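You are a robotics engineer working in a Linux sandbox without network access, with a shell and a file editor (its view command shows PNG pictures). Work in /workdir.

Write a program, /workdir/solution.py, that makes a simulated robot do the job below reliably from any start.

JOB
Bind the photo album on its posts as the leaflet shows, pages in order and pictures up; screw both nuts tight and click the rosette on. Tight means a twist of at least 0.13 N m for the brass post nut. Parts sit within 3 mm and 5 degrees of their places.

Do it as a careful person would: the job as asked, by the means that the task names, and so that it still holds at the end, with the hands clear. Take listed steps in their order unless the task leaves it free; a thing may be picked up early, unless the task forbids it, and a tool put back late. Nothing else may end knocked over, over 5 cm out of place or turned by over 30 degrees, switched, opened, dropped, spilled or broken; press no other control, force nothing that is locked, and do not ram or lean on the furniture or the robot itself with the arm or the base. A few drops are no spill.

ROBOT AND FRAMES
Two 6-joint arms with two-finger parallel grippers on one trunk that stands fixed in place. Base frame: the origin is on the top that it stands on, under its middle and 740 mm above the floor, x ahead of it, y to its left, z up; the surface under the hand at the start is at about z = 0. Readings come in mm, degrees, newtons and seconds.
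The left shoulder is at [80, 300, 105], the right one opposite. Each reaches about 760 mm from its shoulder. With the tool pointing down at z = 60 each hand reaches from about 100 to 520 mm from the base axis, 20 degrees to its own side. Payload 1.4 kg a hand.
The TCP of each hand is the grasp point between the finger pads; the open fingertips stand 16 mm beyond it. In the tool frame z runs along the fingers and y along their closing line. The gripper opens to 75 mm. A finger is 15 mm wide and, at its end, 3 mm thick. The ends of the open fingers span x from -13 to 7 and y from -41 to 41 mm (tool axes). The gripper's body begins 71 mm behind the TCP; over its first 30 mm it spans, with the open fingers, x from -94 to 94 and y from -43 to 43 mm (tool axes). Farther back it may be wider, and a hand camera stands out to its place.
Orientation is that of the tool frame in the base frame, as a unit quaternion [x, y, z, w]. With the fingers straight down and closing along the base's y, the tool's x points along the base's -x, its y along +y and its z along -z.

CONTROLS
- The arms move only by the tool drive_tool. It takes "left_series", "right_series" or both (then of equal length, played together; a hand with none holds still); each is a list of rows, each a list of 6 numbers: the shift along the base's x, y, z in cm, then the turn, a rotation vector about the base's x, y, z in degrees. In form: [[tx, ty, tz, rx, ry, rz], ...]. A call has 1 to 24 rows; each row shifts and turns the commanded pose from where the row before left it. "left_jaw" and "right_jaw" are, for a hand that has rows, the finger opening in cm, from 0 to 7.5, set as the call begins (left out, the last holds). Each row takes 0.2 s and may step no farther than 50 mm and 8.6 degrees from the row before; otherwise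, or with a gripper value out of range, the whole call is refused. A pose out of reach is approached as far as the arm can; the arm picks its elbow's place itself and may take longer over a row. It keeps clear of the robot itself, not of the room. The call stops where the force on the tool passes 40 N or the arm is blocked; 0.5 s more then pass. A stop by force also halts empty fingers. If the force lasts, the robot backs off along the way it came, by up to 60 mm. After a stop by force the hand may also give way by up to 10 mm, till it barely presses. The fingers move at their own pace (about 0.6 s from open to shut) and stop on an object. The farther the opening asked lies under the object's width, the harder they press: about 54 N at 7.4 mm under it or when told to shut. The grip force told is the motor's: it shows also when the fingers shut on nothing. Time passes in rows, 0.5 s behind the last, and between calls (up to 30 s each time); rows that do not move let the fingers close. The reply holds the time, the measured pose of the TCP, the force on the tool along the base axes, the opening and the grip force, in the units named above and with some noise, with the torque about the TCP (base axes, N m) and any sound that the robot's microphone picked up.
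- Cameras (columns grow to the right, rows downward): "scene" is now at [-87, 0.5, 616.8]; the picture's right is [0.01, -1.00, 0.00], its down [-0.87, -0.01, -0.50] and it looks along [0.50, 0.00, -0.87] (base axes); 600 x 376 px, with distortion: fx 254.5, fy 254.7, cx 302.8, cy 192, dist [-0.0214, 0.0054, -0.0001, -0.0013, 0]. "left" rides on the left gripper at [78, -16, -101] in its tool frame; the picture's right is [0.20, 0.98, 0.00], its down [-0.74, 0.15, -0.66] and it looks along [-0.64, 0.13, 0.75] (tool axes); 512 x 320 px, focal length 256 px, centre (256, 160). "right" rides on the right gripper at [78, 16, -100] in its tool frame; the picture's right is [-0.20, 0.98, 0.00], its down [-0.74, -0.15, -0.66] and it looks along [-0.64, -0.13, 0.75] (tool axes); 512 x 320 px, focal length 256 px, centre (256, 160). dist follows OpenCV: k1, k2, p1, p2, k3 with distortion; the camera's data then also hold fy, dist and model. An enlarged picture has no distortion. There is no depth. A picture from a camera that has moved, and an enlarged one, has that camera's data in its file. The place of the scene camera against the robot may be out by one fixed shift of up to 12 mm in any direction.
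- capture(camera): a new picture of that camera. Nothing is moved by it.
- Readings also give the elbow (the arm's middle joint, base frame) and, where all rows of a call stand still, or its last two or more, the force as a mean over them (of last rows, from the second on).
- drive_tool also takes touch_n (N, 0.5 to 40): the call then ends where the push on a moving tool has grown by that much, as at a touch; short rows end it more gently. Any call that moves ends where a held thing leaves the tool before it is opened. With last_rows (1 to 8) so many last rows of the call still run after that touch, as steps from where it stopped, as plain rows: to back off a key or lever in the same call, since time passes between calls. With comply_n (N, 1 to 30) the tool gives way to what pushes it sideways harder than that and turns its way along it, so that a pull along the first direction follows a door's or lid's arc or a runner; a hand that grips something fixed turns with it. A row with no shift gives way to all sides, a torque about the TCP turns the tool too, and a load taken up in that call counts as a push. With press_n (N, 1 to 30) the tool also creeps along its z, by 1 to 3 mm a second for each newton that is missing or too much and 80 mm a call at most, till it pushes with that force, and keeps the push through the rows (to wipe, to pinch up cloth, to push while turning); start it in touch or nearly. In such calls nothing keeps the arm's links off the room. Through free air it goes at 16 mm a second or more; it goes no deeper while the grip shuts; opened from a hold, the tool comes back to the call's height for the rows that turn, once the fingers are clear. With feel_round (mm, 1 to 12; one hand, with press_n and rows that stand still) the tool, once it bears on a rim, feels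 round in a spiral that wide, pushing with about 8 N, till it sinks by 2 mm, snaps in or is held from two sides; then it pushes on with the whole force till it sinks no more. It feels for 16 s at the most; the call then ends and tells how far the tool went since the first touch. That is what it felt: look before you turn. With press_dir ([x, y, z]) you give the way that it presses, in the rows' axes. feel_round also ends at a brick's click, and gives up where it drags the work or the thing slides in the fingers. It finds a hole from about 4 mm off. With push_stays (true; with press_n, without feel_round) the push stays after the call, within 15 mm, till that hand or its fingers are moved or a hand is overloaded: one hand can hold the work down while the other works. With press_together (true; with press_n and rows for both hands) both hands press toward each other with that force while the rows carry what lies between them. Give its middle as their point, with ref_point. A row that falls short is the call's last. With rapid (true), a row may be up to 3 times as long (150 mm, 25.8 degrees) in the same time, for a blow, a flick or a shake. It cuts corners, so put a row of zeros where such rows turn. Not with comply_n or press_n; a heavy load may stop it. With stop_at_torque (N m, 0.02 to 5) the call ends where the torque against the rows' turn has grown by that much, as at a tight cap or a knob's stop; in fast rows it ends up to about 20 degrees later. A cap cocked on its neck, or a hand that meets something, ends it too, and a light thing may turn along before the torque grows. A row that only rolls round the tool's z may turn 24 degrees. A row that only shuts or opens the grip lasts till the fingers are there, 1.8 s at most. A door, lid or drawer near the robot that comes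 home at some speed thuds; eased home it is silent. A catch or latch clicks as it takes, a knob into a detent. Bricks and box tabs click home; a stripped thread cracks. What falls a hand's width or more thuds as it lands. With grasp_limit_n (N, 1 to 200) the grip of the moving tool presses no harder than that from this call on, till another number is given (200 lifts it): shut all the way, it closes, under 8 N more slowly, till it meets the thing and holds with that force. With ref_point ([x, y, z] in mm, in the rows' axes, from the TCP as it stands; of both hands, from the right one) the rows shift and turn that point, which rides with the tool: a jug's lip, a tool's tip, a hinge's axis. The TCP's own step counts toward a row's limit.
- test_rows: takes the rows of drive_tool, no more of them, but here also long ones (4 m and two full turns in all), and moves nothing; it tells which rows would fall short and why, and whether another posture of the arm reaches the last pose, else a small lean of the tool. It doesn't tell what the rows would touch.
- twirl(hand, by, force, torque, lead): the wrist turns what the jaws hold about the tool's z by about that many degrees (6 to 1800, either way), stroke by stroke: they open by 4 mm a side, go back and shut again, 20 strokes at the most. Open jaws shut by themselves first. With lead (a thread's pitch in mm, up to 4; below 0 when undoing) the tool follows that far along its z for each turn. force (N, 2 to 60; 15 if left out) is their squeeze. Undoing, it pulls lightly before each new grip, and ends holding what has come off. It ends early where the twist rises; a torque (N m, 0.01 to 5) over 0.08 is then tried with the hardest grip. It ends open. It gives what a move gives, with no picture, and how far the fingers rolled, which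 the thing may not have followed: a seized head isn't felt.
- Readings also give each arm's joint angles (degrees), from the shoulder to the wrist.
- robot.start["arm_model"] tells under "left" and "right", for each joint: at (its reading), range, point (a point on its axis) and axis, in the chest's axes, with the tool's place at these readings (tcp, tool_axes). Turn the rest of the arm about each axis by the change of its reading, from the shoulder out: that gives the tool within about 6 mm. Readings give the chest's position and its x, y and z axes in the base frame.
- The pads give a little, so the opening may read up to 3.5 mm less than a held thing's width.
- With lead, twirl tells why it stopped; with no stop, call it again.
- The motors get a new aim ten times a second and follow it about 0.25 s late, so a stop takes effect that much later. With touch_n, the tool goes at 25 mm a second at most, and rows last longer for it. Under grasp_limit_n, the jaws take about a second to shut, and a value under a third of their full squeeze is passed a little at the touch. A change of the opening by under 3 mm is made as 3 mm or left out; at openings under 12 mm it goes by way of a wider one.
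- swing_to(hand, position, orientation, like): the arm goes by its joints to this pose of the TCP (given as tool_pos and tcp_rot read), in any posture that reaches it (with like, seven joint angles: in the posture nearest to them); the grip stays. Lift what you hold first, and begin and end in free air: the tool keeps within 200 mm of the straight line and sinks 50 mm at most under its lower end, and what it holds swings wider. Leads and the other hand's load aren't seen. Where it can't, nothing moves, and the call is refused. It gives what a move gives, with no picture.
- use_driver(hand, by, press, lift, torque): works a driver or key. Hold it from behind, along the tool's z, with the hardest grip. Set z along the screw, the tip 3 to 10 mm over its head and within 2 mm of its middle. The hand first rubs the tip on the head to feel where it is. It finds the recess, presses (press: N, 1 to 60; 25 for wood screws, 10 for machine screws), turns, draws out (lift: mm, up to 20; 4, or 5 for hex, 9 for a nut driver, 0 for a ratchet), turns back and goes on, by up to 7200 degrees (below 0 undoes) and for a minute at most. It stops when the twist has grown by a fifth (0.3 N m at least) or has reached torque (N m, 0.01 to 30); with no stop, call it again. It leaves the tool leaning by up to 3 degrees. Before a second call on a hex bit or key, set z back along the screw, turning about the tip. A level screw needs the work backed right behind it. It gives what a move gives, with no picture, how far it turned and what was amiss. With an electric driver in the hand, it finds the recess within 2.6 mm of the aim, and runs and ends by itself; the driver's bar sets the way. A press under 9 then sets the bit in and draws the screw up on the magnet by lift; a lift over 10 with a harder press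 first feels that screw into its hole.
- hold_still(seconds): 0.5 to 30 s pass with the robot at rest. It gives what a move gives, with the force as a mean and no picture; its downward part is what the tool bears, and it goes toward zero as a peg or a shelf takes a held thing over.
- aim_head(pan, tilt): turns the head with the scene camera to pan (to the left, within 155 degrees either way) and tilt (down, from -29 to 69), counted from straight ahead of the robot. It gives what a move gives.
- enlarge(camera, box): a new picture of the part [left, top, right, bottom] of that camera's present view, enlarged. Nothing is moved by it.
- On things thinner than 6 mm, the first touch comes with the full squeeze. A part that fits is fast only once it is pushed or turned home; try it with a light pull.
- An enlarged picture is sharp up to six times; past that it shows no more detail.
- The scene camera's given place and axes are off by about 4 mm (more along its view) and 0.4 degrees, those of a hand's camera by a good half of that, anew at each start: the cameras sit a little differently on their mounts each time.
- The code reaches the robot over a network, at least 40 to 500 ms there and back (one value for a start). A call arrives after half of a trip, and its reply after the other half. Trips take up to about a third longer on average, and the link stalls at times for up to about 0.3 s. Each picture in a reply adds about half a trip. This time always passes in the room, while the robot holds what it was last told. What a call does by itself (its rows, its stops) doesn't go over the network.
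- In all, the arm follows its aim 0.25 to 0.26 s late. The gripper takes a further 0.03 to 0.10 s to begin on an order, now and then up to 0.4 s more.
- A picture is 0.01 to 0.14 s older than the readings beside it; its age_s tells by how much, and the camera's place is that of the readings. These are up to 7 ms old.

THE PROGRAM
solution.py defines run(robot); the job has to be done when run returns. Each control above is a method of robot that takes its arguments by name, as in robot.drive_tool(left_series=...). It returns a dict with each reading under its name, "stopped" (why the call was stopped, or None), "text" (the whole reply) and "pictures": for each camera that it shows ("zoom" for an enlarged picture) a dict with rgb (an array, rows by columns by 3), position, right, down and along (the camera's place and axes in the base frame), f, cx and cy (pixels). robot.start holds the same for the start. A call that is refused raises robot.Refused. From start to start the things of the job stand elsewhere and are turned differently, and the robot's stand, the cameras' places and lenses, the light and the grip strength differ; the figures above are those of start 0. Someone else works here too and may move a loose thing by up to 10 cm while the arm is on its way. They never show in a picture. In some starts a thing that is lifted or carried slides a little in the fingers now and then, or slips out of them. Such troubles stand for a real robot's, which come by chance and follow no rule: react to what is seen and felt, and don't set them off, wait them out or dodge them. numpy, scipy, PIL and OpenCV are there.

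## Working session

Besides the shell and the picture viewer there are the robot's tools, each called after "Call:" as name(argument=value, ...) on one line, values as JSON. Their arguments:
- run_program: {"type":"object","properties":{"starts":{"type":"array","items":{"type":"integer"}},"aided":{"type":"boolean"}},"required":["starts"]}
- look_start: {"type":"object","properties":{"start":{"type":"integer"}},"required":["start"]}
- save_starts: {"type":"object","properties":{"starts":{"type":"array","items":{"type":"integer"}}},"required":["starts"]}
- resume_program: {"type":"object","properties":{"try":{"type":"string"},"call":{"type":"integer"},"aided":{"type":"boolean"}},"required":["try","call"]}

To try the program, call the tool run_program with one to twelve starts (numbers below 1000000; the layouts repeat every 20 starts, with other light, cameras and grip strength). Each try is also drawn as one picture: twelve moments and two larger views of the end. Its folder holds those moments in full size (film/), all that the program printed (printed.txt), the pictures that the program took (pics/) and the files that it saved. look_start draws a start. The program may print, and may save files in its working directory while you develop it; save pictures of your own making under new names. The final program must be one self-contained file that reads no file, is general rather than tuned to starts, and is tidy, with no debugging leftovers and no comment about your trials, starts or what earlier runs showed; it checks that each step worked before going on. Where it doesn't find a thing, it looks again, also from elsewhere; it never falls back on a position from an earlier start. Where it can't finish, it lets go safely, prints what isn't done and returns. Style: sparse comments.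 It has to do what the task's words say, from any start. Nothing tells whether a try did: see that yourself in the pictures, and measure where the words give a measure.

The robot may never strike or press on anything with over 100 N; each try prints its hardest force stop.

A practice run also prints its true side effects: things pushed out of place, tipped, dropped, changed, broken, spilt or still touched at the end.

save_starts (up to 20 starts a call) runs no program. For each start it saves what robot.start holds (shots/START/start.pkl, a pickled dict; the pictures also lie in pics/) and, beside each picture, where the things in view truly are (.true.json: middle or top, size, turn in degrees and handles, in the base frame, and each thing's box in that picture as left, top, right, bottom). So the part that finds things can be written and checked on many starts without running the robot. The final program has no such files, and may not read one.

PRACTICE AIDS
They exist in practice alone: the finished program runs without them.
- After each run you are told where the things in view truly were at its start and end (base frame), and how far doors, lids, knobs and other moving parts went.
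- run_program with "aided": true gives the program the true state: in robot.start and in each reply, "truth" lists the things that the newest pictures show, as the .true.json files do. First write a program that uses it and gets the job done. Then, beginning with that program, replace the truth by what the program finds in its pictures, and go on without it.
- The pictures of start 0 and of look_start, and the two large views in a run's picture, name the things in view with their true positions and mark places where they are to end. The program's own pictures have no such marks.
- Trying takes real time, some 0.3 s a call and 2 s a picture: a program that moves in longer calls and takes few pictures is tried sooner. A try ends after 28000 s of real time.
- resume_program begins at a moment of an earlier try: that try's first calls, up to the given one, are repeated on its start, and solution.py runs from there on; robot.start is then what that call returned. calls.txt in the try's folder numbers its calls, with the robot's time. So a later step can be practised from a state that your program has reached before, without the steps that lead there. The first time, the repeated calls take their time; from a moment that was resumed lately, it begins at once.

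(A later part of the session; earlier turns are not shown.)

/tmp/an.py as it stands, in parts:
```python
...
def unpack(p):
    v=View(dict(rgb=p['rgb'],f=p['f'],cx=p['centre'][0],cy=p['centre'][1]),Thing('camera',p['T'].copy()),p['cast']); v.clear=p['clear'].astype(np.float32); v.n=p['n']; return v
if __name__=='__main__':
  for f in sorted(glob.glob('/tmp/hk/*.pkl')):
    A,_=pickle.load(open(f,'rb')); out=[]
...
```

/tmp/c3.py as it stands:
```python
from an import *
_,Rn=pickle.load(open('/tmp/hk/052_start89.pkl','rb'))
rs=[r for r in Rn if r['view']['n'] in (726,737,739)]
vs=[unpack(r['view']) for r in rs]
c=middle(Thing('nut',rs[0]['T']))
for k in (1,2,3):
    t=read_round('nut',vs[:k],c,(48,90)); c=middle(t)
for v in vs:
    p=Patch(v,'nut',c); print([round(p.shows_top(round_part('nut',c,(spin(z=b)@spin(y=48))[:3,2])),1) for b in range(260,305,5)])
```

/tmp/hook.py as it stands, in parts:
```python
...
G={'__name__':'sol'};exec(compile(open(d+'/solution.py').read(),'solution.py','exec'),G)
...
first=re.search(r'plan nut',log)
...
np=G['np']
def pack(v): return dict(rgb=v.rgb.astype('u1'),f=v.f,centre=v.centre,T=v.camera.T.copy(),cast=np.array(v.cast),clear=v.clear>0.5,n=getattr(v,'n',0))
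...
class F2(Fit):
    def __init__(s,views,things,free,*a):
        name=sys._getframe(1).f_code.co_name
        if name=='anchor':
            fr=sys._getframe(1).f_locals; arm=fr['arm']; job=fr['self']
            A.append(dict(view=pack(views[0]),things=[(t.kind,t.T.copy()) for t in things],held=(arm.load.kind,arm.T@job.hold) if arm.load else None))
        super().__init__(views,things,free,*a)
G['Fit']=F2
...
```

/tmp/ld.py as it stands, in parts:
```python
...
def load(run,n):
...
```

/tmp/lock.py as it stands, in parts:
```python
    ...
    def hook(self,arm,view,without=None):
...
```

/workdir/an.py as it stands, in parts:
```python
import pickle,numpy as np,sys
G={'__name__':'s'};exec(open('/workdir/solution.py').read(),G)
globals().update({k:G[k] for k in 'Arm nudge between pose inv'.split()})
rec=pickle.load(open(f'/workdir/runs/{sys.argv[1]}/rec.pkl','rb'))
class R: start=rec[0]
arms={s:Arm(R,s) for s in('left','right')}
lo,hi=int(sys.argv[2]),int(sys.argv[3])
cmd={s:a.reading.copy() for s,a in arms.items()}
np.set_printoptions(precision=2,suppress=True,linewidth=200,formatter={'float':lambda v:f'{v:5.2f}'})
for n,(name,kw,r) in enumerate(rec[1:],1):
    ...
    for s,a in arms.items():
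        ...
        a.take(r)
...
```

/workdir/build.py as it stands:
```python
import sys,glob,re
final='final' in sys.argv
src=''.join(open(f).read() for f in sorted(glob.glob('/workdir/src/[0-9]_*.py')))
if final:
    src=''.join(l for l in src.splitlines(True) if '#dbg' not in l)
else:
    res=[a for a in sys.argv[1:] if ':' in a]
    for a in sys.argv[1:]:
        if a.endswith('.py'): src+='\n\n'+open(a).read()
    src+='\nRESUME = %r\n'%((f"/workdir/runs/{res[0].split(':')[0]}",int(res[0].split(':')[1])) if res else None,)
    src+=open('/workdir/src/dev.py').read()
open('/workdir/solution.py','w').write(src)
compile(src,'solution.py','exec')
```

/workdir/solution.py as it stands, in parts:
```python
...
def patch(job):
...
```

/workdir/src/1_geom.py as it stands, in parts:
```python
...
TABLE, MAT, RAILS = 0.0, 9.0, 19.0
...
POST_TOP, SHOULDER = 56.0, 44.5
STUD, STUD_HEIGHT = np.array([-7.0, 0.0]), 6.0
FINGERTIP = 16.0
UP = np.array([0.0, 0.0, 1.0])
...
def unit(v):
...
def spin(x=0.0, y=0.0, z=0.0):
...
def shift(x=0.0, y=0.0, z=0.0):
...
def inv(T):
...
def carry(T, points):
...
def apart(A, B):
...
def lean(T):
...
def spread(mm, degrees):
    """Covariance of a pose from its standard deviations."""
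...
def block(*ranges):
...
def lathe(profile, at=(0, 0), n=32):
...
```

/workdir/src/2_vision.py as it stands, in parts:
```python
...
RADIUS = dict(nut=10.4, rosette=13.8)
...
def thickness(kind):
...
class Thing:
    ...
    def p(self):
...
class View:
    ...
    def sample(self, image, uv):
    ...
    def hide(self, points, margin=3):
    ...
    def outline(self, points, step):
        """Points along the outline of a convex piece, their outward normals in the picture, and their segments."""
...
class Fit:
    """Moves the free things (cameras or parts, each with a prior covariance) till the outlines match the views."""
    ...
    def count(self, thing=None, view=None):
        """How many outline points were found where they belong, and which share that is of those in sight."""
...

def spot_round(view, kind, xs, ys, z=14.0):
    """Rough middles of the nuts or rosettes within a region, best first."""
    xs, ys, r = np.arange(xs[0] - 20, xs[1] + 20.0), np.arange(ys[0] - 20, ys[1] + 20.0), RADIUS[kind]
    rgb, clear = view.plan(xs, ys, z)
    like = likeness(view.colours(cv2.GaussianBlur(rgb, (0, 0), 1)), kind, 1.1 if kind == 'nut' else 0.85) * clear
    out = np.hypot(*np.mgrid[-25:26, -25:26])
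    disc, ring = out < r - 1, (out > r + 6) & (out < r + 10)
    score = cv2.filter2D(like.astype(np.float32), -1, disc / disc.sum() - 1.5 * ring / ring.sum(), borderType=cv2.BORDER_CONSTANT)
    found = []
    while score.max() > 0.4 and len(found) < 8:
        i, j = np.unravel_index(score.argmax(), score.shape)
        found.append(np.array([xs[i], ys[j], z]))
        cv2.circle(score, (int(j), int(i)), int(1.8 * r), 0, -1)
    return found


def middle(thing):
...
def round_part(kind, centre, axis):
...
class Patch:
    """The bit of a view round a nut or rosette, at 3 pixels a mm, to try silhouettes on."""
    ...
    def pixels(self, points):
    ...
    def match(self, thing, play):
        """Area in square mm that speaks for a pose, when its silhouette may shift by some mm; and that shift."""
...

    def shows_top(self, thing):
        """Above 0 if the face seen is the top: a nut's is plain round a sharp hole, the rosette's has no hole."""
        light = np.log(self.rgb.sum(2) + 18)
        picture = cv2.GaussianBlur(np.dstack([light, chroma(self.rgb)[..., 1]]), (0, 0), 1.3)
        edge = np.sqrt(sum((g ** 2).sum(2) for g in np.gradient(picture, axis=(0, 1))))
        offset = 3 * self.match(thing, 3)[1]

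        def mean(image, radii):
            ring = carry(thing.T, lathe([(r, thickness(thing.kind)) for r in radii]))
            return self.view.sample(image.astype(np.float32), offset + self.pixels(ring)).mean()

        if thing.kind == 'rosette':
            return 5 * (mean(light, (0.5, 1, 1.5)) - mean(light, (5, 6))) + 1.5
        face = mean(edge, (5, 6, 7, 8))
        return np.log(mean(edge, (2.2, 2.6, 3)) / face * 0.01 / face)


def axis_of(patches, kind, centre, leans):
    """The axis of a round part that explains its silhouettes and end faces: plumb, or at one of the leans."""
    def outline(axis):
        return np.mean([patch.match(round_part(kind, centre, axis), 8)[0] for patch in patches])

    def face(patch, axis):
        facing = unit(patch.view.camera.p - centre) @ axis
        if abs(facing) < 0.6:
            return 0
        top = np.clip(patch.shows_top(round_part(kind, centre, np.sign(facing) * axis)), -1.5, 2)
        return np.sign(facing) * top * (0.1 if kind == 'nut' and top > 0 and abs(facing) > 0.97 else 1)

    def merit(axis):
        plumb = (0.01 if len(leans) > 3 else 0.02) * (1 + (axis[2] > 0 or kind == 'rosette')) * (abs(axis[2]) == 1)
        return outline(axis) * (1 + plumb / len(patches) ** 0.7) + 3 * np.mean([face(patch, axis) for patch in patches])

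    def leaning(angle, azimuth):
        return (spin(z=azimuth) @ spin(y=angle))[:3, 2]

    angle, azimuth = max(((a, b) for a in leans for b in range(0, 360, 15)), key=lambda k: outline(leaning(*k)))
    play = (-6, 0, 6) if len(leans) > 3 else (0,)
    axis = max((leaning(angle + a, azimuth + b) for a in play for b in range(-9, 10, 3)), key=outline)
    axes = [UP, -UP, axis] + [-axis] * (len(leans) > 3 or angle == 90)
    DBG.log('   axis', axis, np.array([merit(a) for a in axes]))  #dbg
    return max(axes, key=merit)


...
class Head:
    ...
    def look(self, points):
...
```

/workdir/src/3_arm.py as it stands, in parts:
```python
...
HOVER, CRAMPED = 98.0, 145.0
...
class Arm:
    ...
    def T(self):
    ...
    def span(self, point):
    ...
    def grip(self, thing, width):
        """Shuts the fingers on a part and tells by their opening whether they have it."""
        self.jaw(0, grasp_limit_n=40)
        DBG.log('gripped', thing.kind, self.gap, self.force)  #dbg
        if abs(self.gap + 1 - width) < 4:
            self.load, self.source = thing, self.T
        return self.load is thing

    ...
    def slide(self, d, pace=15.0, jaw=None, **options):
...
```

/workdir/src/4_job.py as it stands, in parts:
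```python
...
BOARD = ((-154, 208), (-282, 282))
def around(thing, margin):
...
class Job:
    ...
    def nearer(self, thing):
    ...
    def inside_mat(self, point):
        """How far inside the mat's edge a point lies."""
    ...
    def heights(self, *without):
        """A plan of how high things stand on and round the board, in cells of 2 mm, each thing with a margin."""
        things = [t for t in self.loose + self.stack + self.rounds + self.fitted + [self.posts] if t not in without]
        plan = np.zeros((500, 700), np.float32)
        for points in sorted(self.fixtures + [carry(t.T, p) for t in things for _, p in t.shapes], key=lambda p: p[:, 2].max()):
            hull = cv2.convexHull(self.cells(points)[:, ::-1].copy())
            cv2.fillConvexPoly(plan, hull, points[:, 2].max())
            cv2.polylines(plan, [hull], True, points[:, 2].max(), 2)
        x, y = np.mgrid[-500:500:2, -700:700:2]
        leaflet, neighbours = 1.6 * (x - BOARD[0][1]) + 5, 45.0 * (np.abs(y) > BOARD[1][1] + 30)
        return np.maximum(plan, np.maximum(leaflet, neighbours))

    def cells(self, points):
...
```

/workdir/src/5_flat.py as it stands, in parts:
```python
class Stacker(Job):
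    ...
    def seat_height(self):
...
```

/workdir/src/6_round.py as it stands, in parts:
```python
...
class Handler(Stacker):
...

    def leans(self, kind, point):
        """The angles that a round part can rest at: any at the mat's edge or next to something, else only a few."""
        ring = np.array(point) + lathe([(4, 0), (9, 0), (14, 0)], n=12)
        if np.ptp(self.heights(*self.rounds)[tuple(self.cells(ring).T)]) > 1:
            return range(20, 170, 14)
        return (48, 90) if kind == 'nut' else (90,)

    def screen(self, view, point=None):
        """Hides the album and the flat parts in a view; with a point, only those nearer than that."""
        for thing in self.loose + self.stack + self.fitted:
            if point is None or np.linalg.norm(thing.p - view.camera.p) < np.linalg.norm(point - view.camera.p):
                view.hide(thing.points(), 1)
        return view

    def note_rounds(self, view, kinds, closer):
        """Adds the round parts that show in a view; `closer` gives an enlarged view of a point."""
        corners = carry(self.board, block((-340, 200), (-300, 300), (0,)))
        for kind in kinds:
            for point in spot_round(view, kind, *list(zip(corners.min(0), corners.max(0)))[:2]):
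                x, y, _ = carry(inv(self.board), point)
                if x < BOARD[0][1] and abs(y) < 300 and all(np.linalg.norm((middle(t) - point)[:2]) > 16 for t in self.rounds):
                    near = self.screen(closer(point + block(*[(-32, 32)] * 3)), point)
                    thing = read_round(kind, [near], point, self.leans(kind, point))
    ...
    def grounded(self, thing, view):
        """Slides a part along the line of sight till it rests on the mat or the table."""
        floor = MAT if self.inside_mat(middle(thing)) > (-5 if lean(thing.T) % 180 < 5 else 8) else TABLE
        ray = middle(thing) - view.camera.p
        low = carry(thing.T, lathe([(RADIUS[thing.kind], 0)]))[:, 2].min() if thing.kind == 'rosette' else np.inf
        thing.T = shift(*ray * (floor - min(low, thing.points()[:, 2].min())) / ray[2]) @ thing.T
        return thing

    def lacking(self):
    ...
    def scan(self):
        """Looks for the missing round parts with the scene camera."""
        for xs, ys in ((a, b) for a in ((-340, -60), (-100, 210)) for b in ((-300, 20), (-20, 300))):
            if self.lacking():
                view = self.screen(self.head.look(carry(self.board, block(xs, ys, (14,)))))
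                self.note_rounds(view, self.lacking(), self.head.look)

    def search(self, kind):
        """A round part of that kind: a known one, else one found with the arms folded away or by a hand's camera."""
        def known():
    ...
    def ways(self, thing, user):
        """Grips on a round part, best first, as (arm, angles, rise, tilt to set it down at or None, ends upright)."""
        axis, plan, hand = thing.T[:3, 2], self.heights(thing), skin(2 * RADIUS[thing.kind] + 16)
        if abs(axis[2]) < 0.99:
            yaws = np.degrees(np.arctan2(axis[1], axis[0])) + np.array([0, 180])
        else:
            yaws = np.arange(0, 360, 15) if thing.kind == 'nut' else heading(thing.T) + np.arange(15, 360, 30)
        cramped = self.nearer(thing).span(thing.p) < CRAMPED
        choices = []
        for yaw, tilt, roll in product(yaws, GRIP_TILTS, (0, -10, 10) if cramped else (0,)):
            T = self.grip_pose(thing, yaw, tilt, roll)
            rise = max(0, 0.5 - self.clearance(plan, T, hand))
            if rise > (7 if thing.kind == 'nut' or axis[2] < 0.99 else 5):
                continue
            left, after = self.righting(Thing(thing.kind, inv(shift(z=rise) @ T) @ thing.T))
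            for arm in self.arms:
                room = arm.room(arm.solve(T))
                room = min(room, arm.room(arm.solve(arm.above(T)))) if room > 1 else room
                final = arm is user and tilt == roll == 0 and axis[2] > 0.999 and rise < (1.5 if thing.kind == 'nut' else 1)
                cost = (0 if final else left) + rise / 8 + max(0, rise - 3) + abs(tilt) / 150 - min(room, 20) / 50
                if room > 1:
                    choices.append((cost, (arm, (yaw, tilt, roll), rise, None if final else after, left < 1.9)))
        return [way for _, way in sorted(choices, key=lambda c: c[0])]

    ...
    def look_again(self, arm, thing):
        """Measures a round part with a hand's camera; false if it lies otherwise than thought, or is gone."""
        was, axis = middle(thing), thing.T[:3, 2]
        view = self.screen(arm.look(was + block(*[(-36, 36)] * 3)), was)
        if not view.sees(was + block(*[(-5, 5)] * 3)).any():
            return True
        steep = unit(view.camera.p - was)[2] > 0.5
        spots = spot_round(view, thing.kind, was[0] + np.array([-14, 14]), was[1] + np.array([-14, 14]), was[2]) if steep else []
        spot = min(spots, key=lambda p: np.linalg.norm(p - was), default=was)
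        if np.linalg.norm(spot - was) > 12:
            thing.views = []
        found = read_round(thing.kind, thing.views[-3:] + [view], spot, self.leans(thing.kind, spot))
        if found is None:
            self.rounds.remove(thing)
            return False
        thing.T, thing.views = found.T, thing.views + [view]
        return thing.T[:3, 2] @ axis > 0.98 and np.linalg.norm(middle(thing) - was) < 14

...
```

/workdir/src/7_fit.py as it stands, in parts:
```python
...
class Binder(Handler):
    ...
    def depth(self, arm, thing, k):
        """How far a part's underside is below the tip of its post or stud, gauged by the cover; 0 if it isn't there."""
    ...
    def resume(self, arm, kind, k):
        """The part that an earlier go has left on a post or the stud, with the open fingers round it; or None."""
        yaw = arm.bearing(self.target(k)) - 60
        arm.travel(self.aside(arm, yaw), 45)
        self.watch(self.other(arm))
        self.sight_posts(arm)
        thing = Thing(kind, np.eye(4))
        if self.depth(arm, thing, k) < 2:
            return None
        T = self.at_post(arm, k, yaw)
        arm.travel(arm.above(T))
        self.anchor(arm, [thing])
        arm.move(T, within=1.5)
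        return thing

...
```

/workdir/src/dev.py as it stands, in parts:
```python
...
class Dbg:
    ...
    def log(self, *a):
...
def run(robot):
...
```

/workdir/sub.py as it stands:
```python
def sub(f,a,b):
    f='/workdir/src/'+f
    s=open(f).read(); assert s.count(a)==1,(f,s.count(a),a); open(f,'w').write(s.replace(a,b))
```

```bash
cd /tmp; cat > ds.py <<'E'
from an import *
out=[]
for f in sorted(glob.glob('/tmp/hk/*.pkl')):
    _,Rn=pickle.load(open(f,'rb')); run=f[8:-4]
    if run.endswith('94'): Rn=Rn[:16]
    for r in Rn:
        if r['kind']!='nut' or abs(r['T'][2,2])<0.99: continue
        v=unpack(r['view']); c=middle(Thing('nut',r['T'])); p=Patch(v,'nut',c)
        t=round_part('nut',c,UP); off=3*p.match(t,3)[1]
        # rectify the would-be top face: 3 px per mm, +-12 mm
        g=np.stack([*np.meshgrid(np.arange(-36,37)/3,np.arange(-36,37)/3),np.full((73,73),14.)],-1)
        uv=off+p.pixels(carry(t.T,g.reshape(-1,3))).reshape(73,73,2)
        out.append(dict(run=run,n=v.n,scene=r['scene'],read=r['T'][2,2],facing=unit(v.camera.p-c)[2],top=p.shows_top(t),face=v.sample(p.rgb,uv),clear=v.sample(p.clear,uv),rgb=p.rgb,scale=p.scale,view=r['view'],c=c))
pickle.dump(out,open('/tmp/ds.pkl','wb')); print(len(out))
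out.sort(key=lambda o:o['top']); ims=[]
for i,o in enumerate(out[:168]):
    im=np.clip(o['rgb'][50:131,50:131][...,::-1]*1.3,0,255).astype('u1').copy(); cv2.putText(im,f"{i} {o['top']:.1f}",(1,10),0,0.35,(255,255,255),1); cv2.putText(im,f"{o['run'][9:]}",(1,78),0,0.35,(255,255,255),1); ims.append(im)
ims+=[ims[0]*0]*(-len(ims)%21); cv2.imwrite('/tmp/m.png',np.vstack([np.hstack(ims[k:k+21]) for k in range(0,len(ims),21)]))
E
python3 ds.py
```

```text
286
```

View /tmp/m.png

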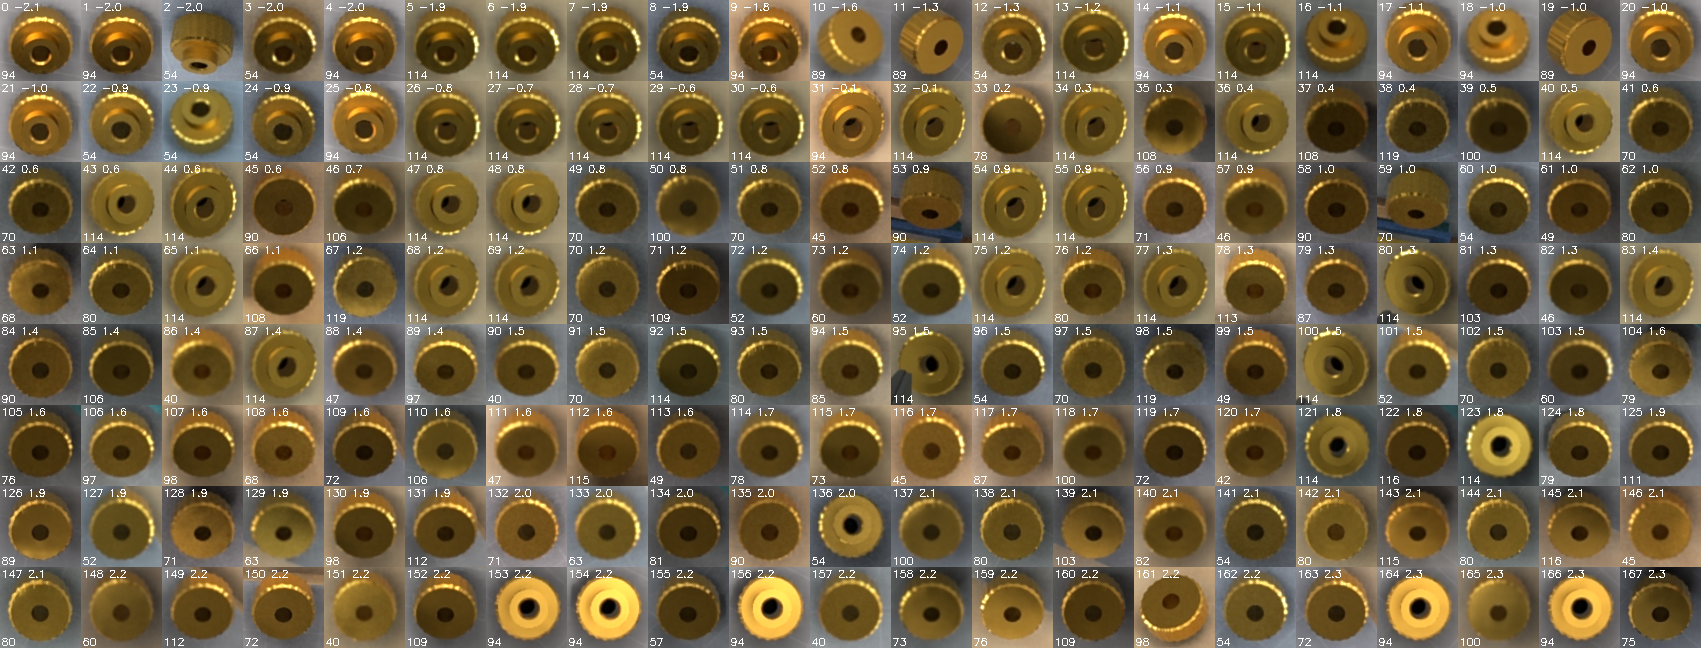

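```bash
cd /tmp; cat > ds2.py <<'E'
import pickle,numpy as np,cv2
D=pickle.load(open('/tmp/ds.pkl','rb'))
S=sorted(D,key=lambda o:o['top'])
down54={2,3,8,12,22,23,24,136}
for i,o in enumerate(S):
    r=o['run'][9:]
    o['lab']=-1 if r=='94' or (r=='114' and o['n']<1250) or (r=='54' and i in down54) else 0 if i in(10,11,19) else 1
pickle.dump(S,open('/tmp/ds.pkl','wb'))
print([(o['n'],o['lab']) for o in S if o['run'][9:]=='54'])
R=np.hypot(*np.mgrid[-36:37,-36:37])/3
def feats(o):
    L=np.log(o['face'].sum(2)+18); out={}
    for s1,s2 in((1,2),(1.5,3),(0.7,1.4)):
        d=np.abs(cv2.GaussianBlur(L,(0,0),s1)-cv2.GaussianBlur(L,(0,0),s2))
        for a,b in((4.5,7),(5,7.5),(4,7.5),(5,6.5)):
            m=(R>a)&(R<b)&(o['clear']>0.99)
            if m.sum()<50: m=(R>a)&(R<b)
            out[f'dog{s1}_{a}-{b}_rms']=np.sqrt((d[m]**2).mean()); out[f'dog{s1}_{a}-{b}_p95']=np.percentile(d[m],95)
    for s in (0.01,0.8,1.5):
        Ls=cv2.GaussianBlur(L,(0,0),s)
        for a,b in((3.6,8),(4,8),(4,7.5),(4.5,8)):
            m=(R>a)&(R<b)&(o['clear']>0.99)
            if m.sum()<50: m=(R>a)&(R<b)
            y,x=np.nonzero(m); x=x/36-1;y=y/36-1
            for deg in (2,3,4):
                A=np.array([x**i*y**j for i in range(deg+1) for j in range(deg+1-i)]).T
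                res=Ls[m]-A@np.linalg.lstsq(A,Ls[m],rcond=None)[0]
                out[f'poly{deg}_s{s}_{a}-{b}']=res.std()
    return out
F=[feats(o) for o in S]; lab=np.array([o['lab'] for o in S]); fac=np.array([o['facing'] for o in S]); ok=fac>0.6
rows=[]
for k in F[0]:
    v=np.log([f[k] for f in F]); u,d=v[(lab==1)&ok],v[(lab==-1)&ok]
    errs=min((u>t).sum()+(d<=t).sum() for t in v)
    rows.append((errs,-(np.percentile(d,5)-np.percentile(u,97)),k,np.exp(np.percentile(u,[50,90,97,100])).round(4),np.exp(np.percentile(d,[0,5,15,50])).round(4)))
print(((lab==1)&ok).sum(),((lab==-1)&ok).sum())
for r in sorted(rows,key=lambda r:r[:2])[:10]: print(r[0],round(-r[1],2),*r[2:])
E
python3 ds2.py
```

```text
[(846, -1), (795, -1), (827, -1), (793, -1), (825, -1), (813, -1), (841, -1), (1034, 1), (894, 1), (837, -1), (1032, 1), (892, 1), (822, 1), (889, 1)]
224 56
0 0.83 dog0.7_5-6.5_p95 [0.0073 0.014  0.0162 0.0262] [0.0311 0.0373 0.047  0.0819]
0 0.78 dog1_5-6.5_p95 [0.0092 0.0167 0.0203 0.0315] [0.0369 0.0442 0.0522 0.1184]
0 0.75 dog0.7_5-6.5_rms [0.0037 0.0072 0.0085 0.0136] [0.0145 0.0181 0.0198 0.036 ]
0 0.59 dog0.7_5-7.5_p95 [0.0075 0.0146 0.0173 0.0259] [0.0261 0.0312 0.0376 0.067 ]
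0 0.35 poly2_s0.01_4-7.5 [0.0173 0.0319 0.036  0.0413] [0.0418 0.0509 0.0604 0.1249]
1 0.85 dog1_4.5-7_p95 [0.0096 0.0172 0.0203 0.0385] [0.0334 0.0472 0.0577 0.1049]
1 0.84 dog1.5_5-6.5_rms [0.0062 0.0103 0.0118 0.0298] [0.0204 0.0273 0.0366 0.0588]
1 0.82 dog0.7_4-7.5_p95 [0.0083 0.0147 0.0174 0.0366] [0.0267 0.0397 0.0497 0.074 ]
1 0.8 dog1.5_5-6.5_p95 [0.0125 0.0203 0.024  0.0561] [0.0435 0.0535 0.0715 0.1344]
1 0.8 dog1_5-6.5_rms [0.0046 0.0086 0.0102 0.0173] [0.017  0.0228 0.0251 0.0494]
```

```bash
cd /workdir; cp solution.py /tmp/sol_old.py; python3 - <<'E'
from sub import sub
s=open('src/2_vision.py').read()
a=s.index('    def shows_top'); b=s.index('def axis_of')
s=s[:a]+'''    def shows_top(self, thing):
        """Above 0 if the face seen is the top: a nut's is plain, without a collar; the rosette's has no hole."""
        light, offset = np.log(self.rgb.sum(2) + 18), 3 * self.match(thing, 3)[1]

        def rings(image, radii):
            points = carry(thing.T, lathe([(r, thickness(thing.kind)) for r in radii], n=64))
            return self.view.sample(image.astype(np.float32), offset + self.pixels(points))

        if thing.kind == 'rosette':
            return 5 * (rings(light, (0.5, 1, 1.5)).mean() - rings(light, (5, 6)).mean()) + 1.5
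        detail = np.abs(cv2.GaussianBlur(light, (0, 0), 0.7) - cv2.GaussianBlur(light, (0, 0), 1.4))
        return 2 * np.log(0.024 / np.percentile(rings(detail, (5, 5.5, 6, 6.5)), 95))


'''+s[b:]
open('src/2_vision.py','w').write(s)
sub('2_vision.py','''        top = np.clip(patch.shows_top(round_part(kind, centre, np.sign(facing) * axis)), -1.5, 2)
        return np.sign(facing) * top * (0.1 if kind == 'nut' and top > 0 and abs(facing) > 0.97 else 1)
''','''        return np.sign(facing) * np.clip(patch.shows_top(round_part(kind, centre, np.sign(facing) * axis)), -1.5, 2)
''')
sub('1_geom.py','np.array([-7.0, 0.0])','np.array([-8.0, 0.0])')
E
python3 build.py; cd /tmp; cat > ds3.py <<'E'
from an import *
S=pickle.load(open('/tmp/ds.pkl','rb'))
for o in S:
    o['new']=Patch(unpack(o['view']),'nut',o['c']).shows_top(round_part('nut',o['c'],UP))
for lab in (1,-1):
    v=sorted((o for o in S if o['lab']==lab and o['facing']>0.6),key=lambda o:lab*o['new'])
    print(lab,np.percentile([o['new'] for o in v],[0,3,10,50,90,97,100]).round(2),[(o['run'][9:],o['n'],round(float(o['new']),1),round(o['facing'],2),bool(o['scene'])) for o in v[:7]])
E
python3 ds3.py
```

```text
1 [-0.2   0.75  1.03  2.31  3.59  4.44  4.87] [('54', 822, -0.2, np.float64(1.0), False), ('119', 734, 0.4, np.float64(0.86), False), ('70', 723, 0.5, np.float64(0.86), False), ('54', 1034, 0.6, np.float64(0.87), False), ('71', 827, 0.7, np.float64(0.87), False), ('70', 771, 0.7, np.float64(0.87), False), ('80', 875, 0.7, np.float64(0.87), False)]
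-1 [-4.37 -4.14 -3.53 -2.63 -0.83 -0.5  -0.14] [('114', 1064, -0.1, np.float64(0.99), False), ('114', 1243, -0.4, np.float64(1.0), False), ('114', 1245, -0.5, np.float64(1.0), False), ('54', 837, -0.6, np.float64(1.0), False), ('94', 812, -0.7, np.float64(1.0), False), ('114', 771, -0.7, np.float64(0.97), False), ('94', 794, -0.9, np.float64(1.0), False)]
```

```bash
cd /workdir; python3 - <<'E'
from sub import sub
sub('2_vision.py','''(1 + (axis[2] > 0 or kind == 'rosette'))''','''(1 + (kind == 'rosette'))''')
E
python3 build.py; grep -B2 "round rosette" runs/053_start112/log.txt | cut -c1-130; cd /tmp;  time python3 cmp.py | cut -c1-120
```

```text
[24 11s 43r]    axis [-0.39 -0.26  0.88] [300.76 291.93 298.41 289.47]
[24 11s 44r]    axis [-0.43 -0.19  0.88] [304.31 295.16 301.4  291.41]
[24 11s 44r]    round rosette [201.48 192.42   8.05] [-0. -0.  1.] (50, 0.93) 295.63
--
[838 1059s 1648r]    axis [-0.38 -0.28  0.88] [298.31 288.92 297.15 287.1 ]
[838 1059s 1649r]    axis [-0.52 -0.2   0.83] [309.19 300.14 306.96 297.14]
[838 1059s 1649r]    round rosette [199.26 190.48  10.26] [-0.  0.  1.] (60, 1.0) 310.23
[840 1063s 1653r]    axis [ 0.2  -0.14 -0.97] [310.14 301.67 301.59 309.72]
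[840 1063s 1655r]    axis [-0.48 -0.28  0.83] [304.26 295.2  303.89 294.09]
[840 1063s 1655r]    round rosette [199.41 191.37  12.2 ] [-0.  0.  1.] (56, 0.95) 290.68
705 59
0 54 822 nut views 1  run [-0.  0.  1.] old [0. 0. 1.] new [-0. -0. -1.]
1 54 837 nut views 1  run [ 0. -0.  1.] old [0. 0. 1.] new [-0. -0. -1.]
2 89 780 nut views 1  run [ 0.3  1.  -0. ] old [ 0.3  1.  -0. ] new [-0.3 -1.   0. ]
3 89 802 nut views 1  run [0.5 0.5 0.7] old [ 0.4  0.9 -0. ] new [-0.4 -0.9  0. ]
4 94 697 nut views 1  run [ 0.  0. -1.] old [0. 0. 1.] new [-0. -0. -1.]
5 94 731 nut views 1  run [0. 0. 1.] old [0. 0. 1.] new [-0. -0. -1.]
6 94 754 nut views 1  run [0. 0. 1.] old [0. 0. 1.] new [-0. -0. -1.]
7 94 773 nut views 1  run [-0.  0.  1.] old [0. 0. 1.] new [-0. -0. -1.]
8 94 794 nut views 1  run [-0.  0.  1.] old [0. 0. 1.] new [-0. -0. -1.]
9 94 812 nut views 1  run [0. 0. 1.] old [0. 0. 1.] new [-0. -0. -1.]
10 14 640 nut views 1  run [-0.  0.  1.] old [0. 0. 1.] new [-0. -0. -1.]
11 14 648 nut views 1  run [-0.  0.  1.] old [0. 0. 1.] new [-0. -0. -1.]
12 14 648 nut views 2  run [-0.  0.  1.] old [0. 0. 1.] new [-0. -0. -1.]
13 14 650 nut views 3  run [-0. -0. -1.] old [0. 0. 1.] new [-0. -0. -1.]
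14 14 665 nut views 1  run [-0.  0.  1.] old [0. 0. 1.] new [-0. -0. -1.]
15 14 665 nut views 4  run [-0.  0.  1.] old [0. 0. 1.] new [-0. -0. -1.]
16 14 707 nut views 1  run [-0.  0.  1.] old [0. 0. 1.] new [-0. -0. -1.]
17 14 707 nut views 4  run [-0.  0.  1.] old [0. 0. 1.] new [-0. -0. -1.]
18 14 709 nut views 1  run [-0.  0. -1.] old [0. 0. 1.] new [-0. -0. -1.]
19 14 709 nut views 4  run [-0.  0. -1.] old [0. 0. 1.] new [-0. -0. -1.]
20 14 730 nut views 1  run [-0.  0.  1.] old [0. 0. 1.] new [-0. -0. -1.]
21 14 730 nut views 4  run [-0.  0.  1.] old [0. 0. 1.] new [-0. -0. -1.]
22 14 771 nut views 1  run [-0.  0.  1.] old [0. 0. 1.] new [-0. -0. -1.]
23 14 771 nut views 4  run [-0.  0.  1.] old [0. 0. 1.] new [-0. -0. -1.]
24 14 773 nut views 4  run [-0.  0. -1.] old [0. 0. 1.] new [-0. -0. -1.]
25 14 829 nut views 1  run [-0.  0.  1.] old [0. 0. 1.] new [-0. -0. -1.]
26 14 829 nut views 4  run [-0.  0.  1.] old [0. 0. 1.] new [-0. -0. -1.]
27 14 837 nut views 1  run [-0.  0.  1.] old [0. 0. 1.] new [-0. -0. -1.]
28 14 837 nut views 4  run [-0.  0.  1.] old [0. 0. 1.] new [-0. -0. -1.]
29 14 857 nut views 1  run [-0.  0.  1.] old [0. 0. 1.] new [-0. -0. -1.]
30 14 857 nut views 4  run [-0.  0.  1.] old [0. 0. 1.] new [-0. -0. -1.]
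31 14 899 nut views 1  run [-0.  0.  1.] old [0. 0. 1.] new [-0. -0. -1.]
32 14 899 nut views 4  run [-0.  0.  1.] old [0. 0. 1.] new [-0. -0. -1.]
33 14 901 nut views 1  run [-0. -0. -1.] old [0. 0. 1.] new [-0. -0. -1.]
34 14 901 nut views 4  run [-0. -0. -1.] old [0. 0. 1.] new [-0. -0. -1.]
35 14 925 nut views 1  run [0. 0. 1.] old [0. 0. 1.] new [-0. -0. -1.]
36 14 925 nut views 4  run [0. 0. 1.] old [0. 0. 1.] new [-0. -0. -1.]
37 14 967 nut views 1  run [-0.  0.  1.] old [0. 0. 1.] new [-0. -0. -1.]
38 14 967 nut views 4  run [-0.  0.  1.] old [0. 0. 1.] new [-0. -0. -1.]
39 14 984 nut views 1  run [-0. -0.  1.] old [0. 0. 1.] new [-0. -0. -1.]
40 14 984 nut views 4  run [-0. -0.  1.] old [0. 0. 1.] new [-0. -0. -1.]
41 14 1025 nut views 1  run [-0.  0.  1.] old [0. 0. 1.] new [-0. -0. -1.]
42 14 1025 nut views 4  run [-0.  0.  1.] old [0. 0. 1.] new [-0. -0. -1.]
43 14 1027 nut views 4  run [-0. -0. -1.] old [0. 0. 1.] new [-0. -0. -1.]
44 14 1064 nut views 1  run [ 0. -0.  1.] old [0. 0. 1.] new [-0. -0. -1.]
45 14 1064 nut views 4  run [ 0. -0.  1.] old [0. 0. 1.] new [-0. -0. -1.]
46 14 1073 nut views 1  run [-0.  0.  1.] old [0. 0. 1.] new [-0. -0. -1.]
47 14 1073 nut views 4  run [-0.  0.  1.] old [0. 0. 1.] new [-0. -0. -1.]
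48 14 1093 nut views 1  run [-0.  0.  1.] old [0. 0. 1.] new [-0. -0. -1.]
49 14 1093 nut views 4  run [-0.  0.  1.] old [0. 0. 1.] new [-0. -0. -1.]
50 14 1134 nut views 1  run [-0.  0.  1.] old [0. 0. 1.] new [-0. -0. -1.]
51 14 1134 nut views 4  run [-0.  0.  1.] old [0. 0. 1.] new [-0. -0. -1.]
52 14 1136 nut views 4  run [-0. -0. -1.] old [0. 0. 1.] new [-0. -0. -1.]
53 14 1162 nut views 1  run [0. 0. 1.] old [0. 0. 1.] new [-0. -0. -1.]
54 14 1162 nut views 4  run [0. 0. 1.] old [0. 0. 1.] new [-0. -0. -1.]
55 14 1204 nut views 1  run [-0.  0.  1.] old [0. 0. 1.] new [-0. -0. -1.]
56 14 1204 nut views 4  run [-0.  0.  1.] old [0. 0. 1.] new [-0. -0. -1.]
57 14 1243 nut views 1  run [-0.  0. -1.] old [0. 0. 1.] new [-0. -0. -1.]
58 14 1245 nut views 1  run [-0. -0. -1.] old [0. 0. 1.] new [-0. -0. -1.]
real	2m23.108s
user	4m12.967s
sys	0m0.628s
```

```bash
cd /tmp; cat > c5.py <<'E'
from an import *
_,Rn=pickle.load(open('/tmp/hk/052_start89.pkl','rb')); ims=[]
for r in Rn:
    if r['kind']=='nut' and 720<r['view']['n']<830:
        v=unpack(r['view']); c=middle(Thing('nut',r['T'])); p=Patch(v,'nut',c); a=r['T'][:3,2]; f=unit(v.camera.p-c)@a
        print(v.n,a.round(2),'facing %.2f'%f,'top %.2f'%p.shows_top(round_part('nut',c,a*np.sign(f))),[round(p.match(round_part('nut',c,s*a),8)[0],1) for s in(1,-1)])
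        im=cv2.resize(np.clip(p.rgb[35:146,35:146][...,::-1]*1.3,0,255).astype('u1'),None,fx=1.6,fy=1.6,interpolation=cv2.INTER_CUBIC); cv2.putText(im,str(v.n),(1,12),0,0.45,(255,255,255),1); ims.append(im)
cv2.imwrite('/tmp/m.png',np.hstack(ims))
E
python3 c5.py
```

```text
726 [-0. -0. -1.] facing -0.86 top -2.95 [np.float32(176.8), np.float32(176.2)]
737 [ 0.  0. -1.] facing -0.99 top -3.04 [np.float32(164.2), np.float32(163.7)]
739 [ 0. -0. -1.] facing -0.99 top -3.11 [np.float32(161.4), np.float32(161.9)]
750 [0.54 0.14 0.83] facing 0.41 top -1.37 [np.float32(157.8), np.float32(139.4)]
755 [0.73 0.15 0.67] facing -0.25 top -3.48 [np.float32(127.4), np.float32(107.8)]
760 [0.72 0.19 0.67] facing 0.05 top -4.17 [np.float32(137.2), np.float32(111.7)]
762 [0.72 0.19 0.67] facing -0.14 top -2.18 [np.float32(128.2), np.float32(97.8)]
774 [-0.95 -0.31  0.  ] facing 0.50 top 1.37 [np.float32(168.2), np.float32(155.1)]
780 [ 0.26  0.97 -0.  ] facing -0.62 top -0.47 [np.float32(153.8), np.float32(158.0)]
785 [-0.97 -0.26 -0.  ] facing -0.02 top -2.01 [np.float32(123.4), np.float32(91.6)]
796 [-0.95 -0.31  0.  ] facing 0.50 top 1.71 [np.float32(168.4), np.float32(155.2)]
802 [0.53 0.53 0.67] facing -0.49 top 0.28 [np.float32(161.0), np.float32(154.1)]
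816 [-0.97 -0.26  0.  ] facing -0.39 top -4.86 [np.float32(159.2), np.float32(142.1)]
825 [-0.97 -0.26 -0.  ] facing 0.91 top 3.49 [np.float32(182.8), np.float32(181.5)]
```

View /tmp/m.png

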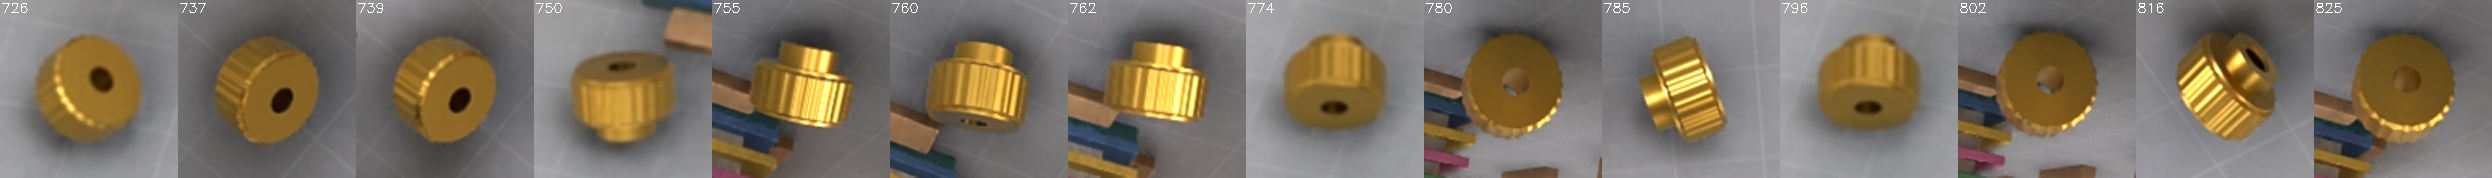

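```bash
cd /workdir; cp solution.py /tmp/sol_old.py; python3 - <<'E'
from sub import sub
sub('2_vision.py','''        return np.sign(facing) * np.clip(patch.shows_top(round_part(kind, centre, np.sign(facing) * axis)), -1.5, 2)
''','''        top = patch.shows_top(round_part(kind, centre, np.sign(facing) * axis))
        return np.clip(top, -1.5, 2) if facing > 0 else np.clip(-top, -2, 0.5)
''')
sub('2_vision.py','''key=lambda k: outline(leaning(*k)))''','''key=lambda k: merit(leaning(*k)))''')
sub('2_vision.py','''for b in range(-9, 10, 3)), key=outline)
    axes = [UP, -UP, axis] + [-axis] * (len(leans) > 3 or angle == 90)
''','''for b in range(-9, 10, 3)), key=merit)
    axes = [UP, -UP, axis]
''')
E
python3 build.py; cd /tmp; python3 c3.py | grep round;  time python3 cmp.py | cut -c1-120
```

```text
[0 0s 0r]    round nut [236.02 201.16  18.28] [ 0.08 -0.74  0.67] (58, 0.73) 176.82
[0 0s 1r]    round nut [235.15 199.97  21.3 ] [ 0. -0. -1.] (43, 0.6) 164.11
[0 0s 2r]    round nut [235.24 199.5   21.58] [ 0. -0. -1.] (39, 0.57) 162.08
705 4
0 40 905 nut views 1  run [-1. -0. -0.] old [-0. -0. -1.] new [-1.   0.1  0. ]
1 89 726 nut views 1  run [-0. -0. -1.] old [-0. -0. -1.] new [ 0.  -0.7  0.7]
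2 89 780 nut views 1  run [ 0.3  1.  -0. ] old [-0.3 -1.   0. ] new [-0.9 -0.4  0. ]
3 89 802 nut views 1  run [0.5 0.5 0.7] old [-0.4 -0.9  0. ] new [-1.  -0.3  0. ]
real	2m44.629s
user	4m50.671s
sys	0m0.618s
```

```bash
cd /tmp; python3 c3.py | sed 's/np.float32//g' | cut -c1-150; python3 - <<'E'
from an import *
_,Rn=pickle.load(open('/tmp/hk/052_start89.pkl','rb'))
rs=[r for r in Rn if r['view']['n'] in (726,737,739)]
vs=[unpack(r['view']) for r in rs]; c=np.array([236.02,201.16,18.28])
for v in vs:
    p=Patch(v,'nut',c); a=np.array([0.08,-0.74,0.67]); print(unit(v.camera.p-c)@a,[round(float(p.match(round_part('nut',c,x),8)[0]),1) for x in (a,-UP)])
E
```

```text
[0 0s 0r]    axis [ 0.04 -0.74  0.67] [175.25 181.82 183.21]
[0 0s 0r]    axis [ 0.08 -0.74  0.67] [174.69 180.6  182.82]
[0 0s 0r]    round nut [236.02 201.16  18.28] [ 0.08 -0.74  0.67] (58, 0.73) 176.82
[0 0s 1r]    axis [ 0.08 -0.74  0.67] [167.59 173.53 172.51]
[0 0s 1r]    axis [ 0.08 -0.74  0.67] [166.04 172.3  172.04]
[0 0s 1r]    round nut [235.15 199.97  21.3 ] [ 0. -0. -1.] (43, 0.6) 164.11
[0 0s 1r]    axis [ 0.08 -0.74  0.67] [162.81 168.94 167.32]
[0 0s 2r]    axis [ 0.08 -0.74  0.67] [162.88 168.67 167.72]
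[0 0s 2r]    round nut [235.24 199.5   21.58] [ 0. -0. -1.] (39, 0.57) 162.08
[(0.3), (0.9), (1.2), (3.3), (2.1), (-1.0), (-1.6), (-1.6), (-1.7)]
[(-3.0), (-2.9), (-2.8), (-2.0), (-2.8), (-2.7), (-2.8), (-2.8), (-2.9)]
[(-3.1), (-2.8), (-3.1), (-3.1), (-2.9), (-2.9), (-2.9), (-2.9), (-3.0)]
0.7294809317216393 [176.2, 174.9]
0.5822340292409274 [163.2, 164.9]
0.5766582310419779 [162.4, 164.8]
```

```bash
cd /tmp; python3 - <<'E'
s=open('/tmp/hook.py').read()
a=s.index("        if name=='anchor':"); b=s.index("        super().__init__")
s=s[:a]+'''        if name=='track_round':
            fr=sys._getframe(1).f_locals; arm=fr['arm']; job=fr['self']
            A.append(dict(views=[pack(v) for v in views],kind=things[0].kind,T=things[0].T.copy(),tool=arm.T.copy(),n=G['DBG'].n,point=fr['point']))
'''+s[b:]
s=s.replace('/tmp/hk','/tmp/ht').replace('(A,Rn)','A')
open('/tmp/hook2.py','w').write(s)
E
cd /tmp/w1; nohup sh -c 'for s in 112 100 103 106 108 109 111 113 115 116 119; do echo 053_start$s; done | xargs -P2 -n1 python3 /tmp/hook2.py' > /tmp/hook.out 2>&1 &
cd /workdir; python3 - <<'E'
from sub import sub
sub('6_round.py','''    def leans(self, kind, point):
        """The angles that a round part can rest at: any at the mat's edge or next to something, else only a few."""
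        ring = np.array(point) + lathe([(4, 0), (9, 0), (14, 0)], n=12)
        if np.ptp(self.heights(*self.rounds)[tuple(self.cells(ring).T)]) > 1:
            return range(20, 170, 14)
        return (48, 90) if kind == 'nut' else (90,)

    def screen(self, view, point=None):
        """Hides the album and the flat parts in a view; with a point, only those nearer than that."""
        for thing in self.loose + self.stack + self.fitted:
            if point is None or np.linalg.norm(thing.p - view.camera.p) < np.linalg.norm(point - view.camera.p):
                view.hide(thing.points(), 1)
        return view

    def note_rounds(self, view, kinds, closer):
        """Adds the round parts that show in a view; `closer` gives an enlarged view of a point."""
        corners = carry(self.board, block((-340, 200), (-300, 300), (0,)))
        for kind in kinds:
            for point in spot_round(view, kind, *list(zip(corners.min(0), corners.max(0)))[:2]):
                x, y, _ = carry(inv(self.board), point)
                if x < BOARD[0][1] and abs(y) < 300 and all(np.linalg.norm((middle(t) - point)[:2]) > 16 for t in self.rounds):
''','''    def ground(self, point, radius):
        """How high the ground stands on three rings round a point, the innermost first."""
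        rings = point + lathe([(4, 0), (0.65 * radius, 0), (radius, 0)], n=12)
        return self.heights(*self.rounds)[tuple(self.cells(rings).T)].reshape(3, 12)

    def leans(self, kind, point):
        """The angles that a round part can rest at: any at the mat's edge or next to something, else only a few."""
        if np.ptp(self.ground(point, 14)) > 1:
            return range(20, 170, 14)
        return (48, 90) if kind == 'nut' else (90,)

    def lies_free(self, thing):
        """Whether a round part lies on the mat or the table with nothing under its rim that could tip it."""
        ground = self.ground(middle(thing), RADIUS[thing.kind])
        return ground.max() < min(ground[0].min(), MAT) + 1

    def screen(self, view, point=None):
        """Hides the album and the flat parts in a view; with a point, only those that may stand before it."""
        for thing in self.loose + self.stack + self.fitted:
            if point is None or (np.linalg.norm(thing.p - view.camera.p) < np.linalg.norm(point - view.camera.p)
                                 and thing.points()[:, 2].max() > point[2] - 3):
                view.hide(thing.points(), 1)
        return view

    def note_rounds(self, view, kinds, closer, z=14.0):
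        """Adds the round parts that show in a view at about that height; `closer` gives an enlarged view of a point."""
        corners = carry(self.board, block((-340, 200), (-300, 300), (0,)))
        for kind in kinds:
            for point in spot_round(view, kind, *list(zip(corners.min(0), corners.max(0)))[:2], z):
                x, y, _ = carry(inv(self.board), point)
                new = all(np.linalg.norm((middle(t) - point)[:2]) > 16 for t in self.rounds + self.fitted)
                if x < BOARD[0][1] and abs(y) < 300 and new:
''')
sub('6_round.py','''        """Slides a part along the line of sight till it rests on the mat or the table."""
        floor = MAT if self.inside_mat(middle(thing)) > (-5 if lean(thing.T) % 180 < 5 else 8) else TABLE
''','''        """Slides a part along the line of sight till it rests on the album, the mat or the table."""
        floor = MAT if self.inside_mat(middle(thing)) > (-5 if lean(thing.T) % 180 < 5 else 8) else TABLE
        if self.stack and middle(thing)[2] > 40:
            floor = MAT + self.seat_height()
''')
sub('6_round.py','''                self.note_rounds(view, self.lacking(), self.head.look)
''','''                self.note_rounds(view, self.lacking(), self.head.look)
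        if self.stack and self.lacking():
            self.note_rounds(self.head.look(around(self.stack[-1], 25)), self.lacking(), self.head.look, MAT + self.seat_height() + 8)
''')
sub('6_round.py','''        cramped = self.nearer(thing).span(thing.p) < CRAMPED
''','''        cramped, upright = self.nearer(thing).span(thing.p) < CRAMPED, axis[2] > 0.999 and self.lies_free(thing)
''')
sub('6_round.py','''arm is user and tilt == roll == 0 and axis[2] > 0.999 and rise''','''upright and arm is user and tilt == roll == 0 and rise''')
sub('6_round.py','thing.views[-3:]','thing.views[-6:]')
sub('2_vision.py','def spot_round(view, kind, xs, ys, z=14.0):','def spot_round(view, kind, xs, ys, z):')
sub('2_vision.py','''        plumb = (0.01 if len(leans) > 3 else 0.02) * (1 + (kind == 'rosette')) * (abs(axis[2]) == 1)
''','''        plumb = (0.01 if len(leans) > 3 else 0.02 if kind == 'nut' else 0.04) * (abs(axis[2]) == 1)
''')
sub('4_job.py','''        plan = np.zeros((500, 700), np.float32)
        for points in sorted(self.fixtures + [carry(t.T, p) for t in things for _, p in t.shapes], key=lambda p: p[:, 2].max()):
''','''        pieces = self.fixtures + [carry(t.T, points) for t in things for _, points in t.shapes]
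        pieces += [carry(t.T, lathe([(3, thickness('cover') + STUD_HEIGHT)], STUD)) for t in self.stack if t.kind == 'cover']
        plan = np.zeros((500, 700), np.float32)
        for points in sorted(pieces, key=lambda p: p[:, 2].max()):
''')
sub('3_arm.py','''        """Shuts the fingers on a part and tells by their opening whether they have it."""
''','''        """Eases the tips off what they press on, shuts the fingers and tells by their opening whether they have the part."""
        for _ in range(4):
            if self.force[2] > 9:
                self.slide(np.r_[0, 0, 1.5, 0, 0, 0])
''')
sub('7_fit.py','''        if self.depth(arm, thing, k) < 2:
''','''        if self.depth(arm, thing, k) < (2 if k < 2 else 4):
''')
E
python3 build.py; sleep 420; cat /tmp/hook.out
```

```text
053_start112 31 6
053_start100 26 14
053_start103 16 9
053_start106 26 8
053_start109 24 6
053_start108 14 11
053_start111 19 8
053_start113 28 6
053_start115 37 6
053_start119 15 6
053_start116 17 6
```

```bash
cd /tmp; cat > tl.py <<'E'
from an import *
import io,contextlib
from multiprocessing import Pool
def work(f):
    cv2.setNumThreads(1); out=[]
    A=pickle.load(open(f,'rb')); last=0
    for a in A:
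        first=a['n']>last+12; last=a['n']
        if not first and not (f.endswith('112.pkl') and a['n'] in (860,863,872,908)): continue
        vs=[unpack(v) for v in a['views']]; t=Thing(a['kind'],a['T'].copy())
        fit=Fit(vs,[t],{t:spread(2,2 if a['kind']=='nut' else 0.3)},(2.5,2,1,1)); base=fit.count(); T0=t.T
        res=[]
        for x,y in [(0,0)]+[(20*np.cos(b),20*np.sin(b)) for b in np.arange(6)*np.pi/3]:
            t.T=T0@shift(z=7)@spin(x,y)@shift(z=-7)
            fit=Fit(vs,[t],{t:spread(2,6)},(4,2,1,1)); res.append((fit.count()[0],fit.count()[1],apart(t.T,T0)[1],np.degrees(np.arccos(-t.T[:3,2]@a['tool'][:3,2]))))
        b=max(res)
        out.append(f"{a['kind'][0]} {base[0]}/{base[1]:.2f} free {res[0][0]}@{res[0][3]:.0f} best {b[0]}@{b[3]:.0f}")
    return f[-7:-4]+' '+' | '.join(out)
if __name__=='__main__':
    print('\n'.join(Pool(2).map(work,sorted(glob.glob('/tmp/ht/*.pkl')),1)))
E
python3 tl.py
```

```text
100 n 98/0.58 free 98@0 best 98@1 | n 85/0.52 free 85@2 best 86@2 | r 64/0.67 free 70@5 best 70@5
103 n 90/0.53 free 92@1 best 93@2 | n 90/0.55 free 90@0 best 92@1 | r 68/0.69 free 70@5 best 76@6
106 n 91/0.53 free 91@0 best 91@0 | n 84/0.52 free 84@1 best 86@1 | r 66/0.68 free 72@5 best 72@5
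108 n 87/0.51 free 87@0 best 90@1 | n 81/0.50 free 81@0 best 85@1 | r 63/0.67 free 67@5 best 70@6
109 n 105/0.61 free 106@2 best 106@3 | n 93/0.57 free 92@0 best 99@1 | r 63/0.65 free 66@5 best 71@6
111 n 87/0.51 free 87@1 best 90@1 | n 94/0.57 free 94@1 best 97@1 | r 81/0.85 free 77@1 best 84@1
112 n 98/0.58 free 97@1 best 99@1 | n 84/0.52 free 84@0 best 85@1 | r 33/0.29 free 50@11 best 84@25 | r 35/0.31 free 46@9 best 81@25 | r 33/0.33 free 40@7 best 83@26 | r 36/0.35 free 40@8 best 76@26 | r 37/0.35 free 45@14 best 59@25
113 n 95/0.55 free 99@1 best 100@1 | n 89/0.54 free 91@1 best 92@2 | r 63/0.66 free 68@6 best 68@6
115 n 102/0.59 free 102@0 best 102@1 | n 88/0.55 free 87@0 best 88@2 | r 70/0.72 free 74@5 best 74@5
116 n 97/0.55 free 98@1 best 98@2 | n 85/0.52 free 84@0 best 86@1 | r 66/0.68 free 66@5 best 71@7
119 n 95/0.56 free 96@1 best 99@2 | n 85/0.52 free 86@0 best 89@2 | r 58/0.61 free 70@5 best 70@6
```

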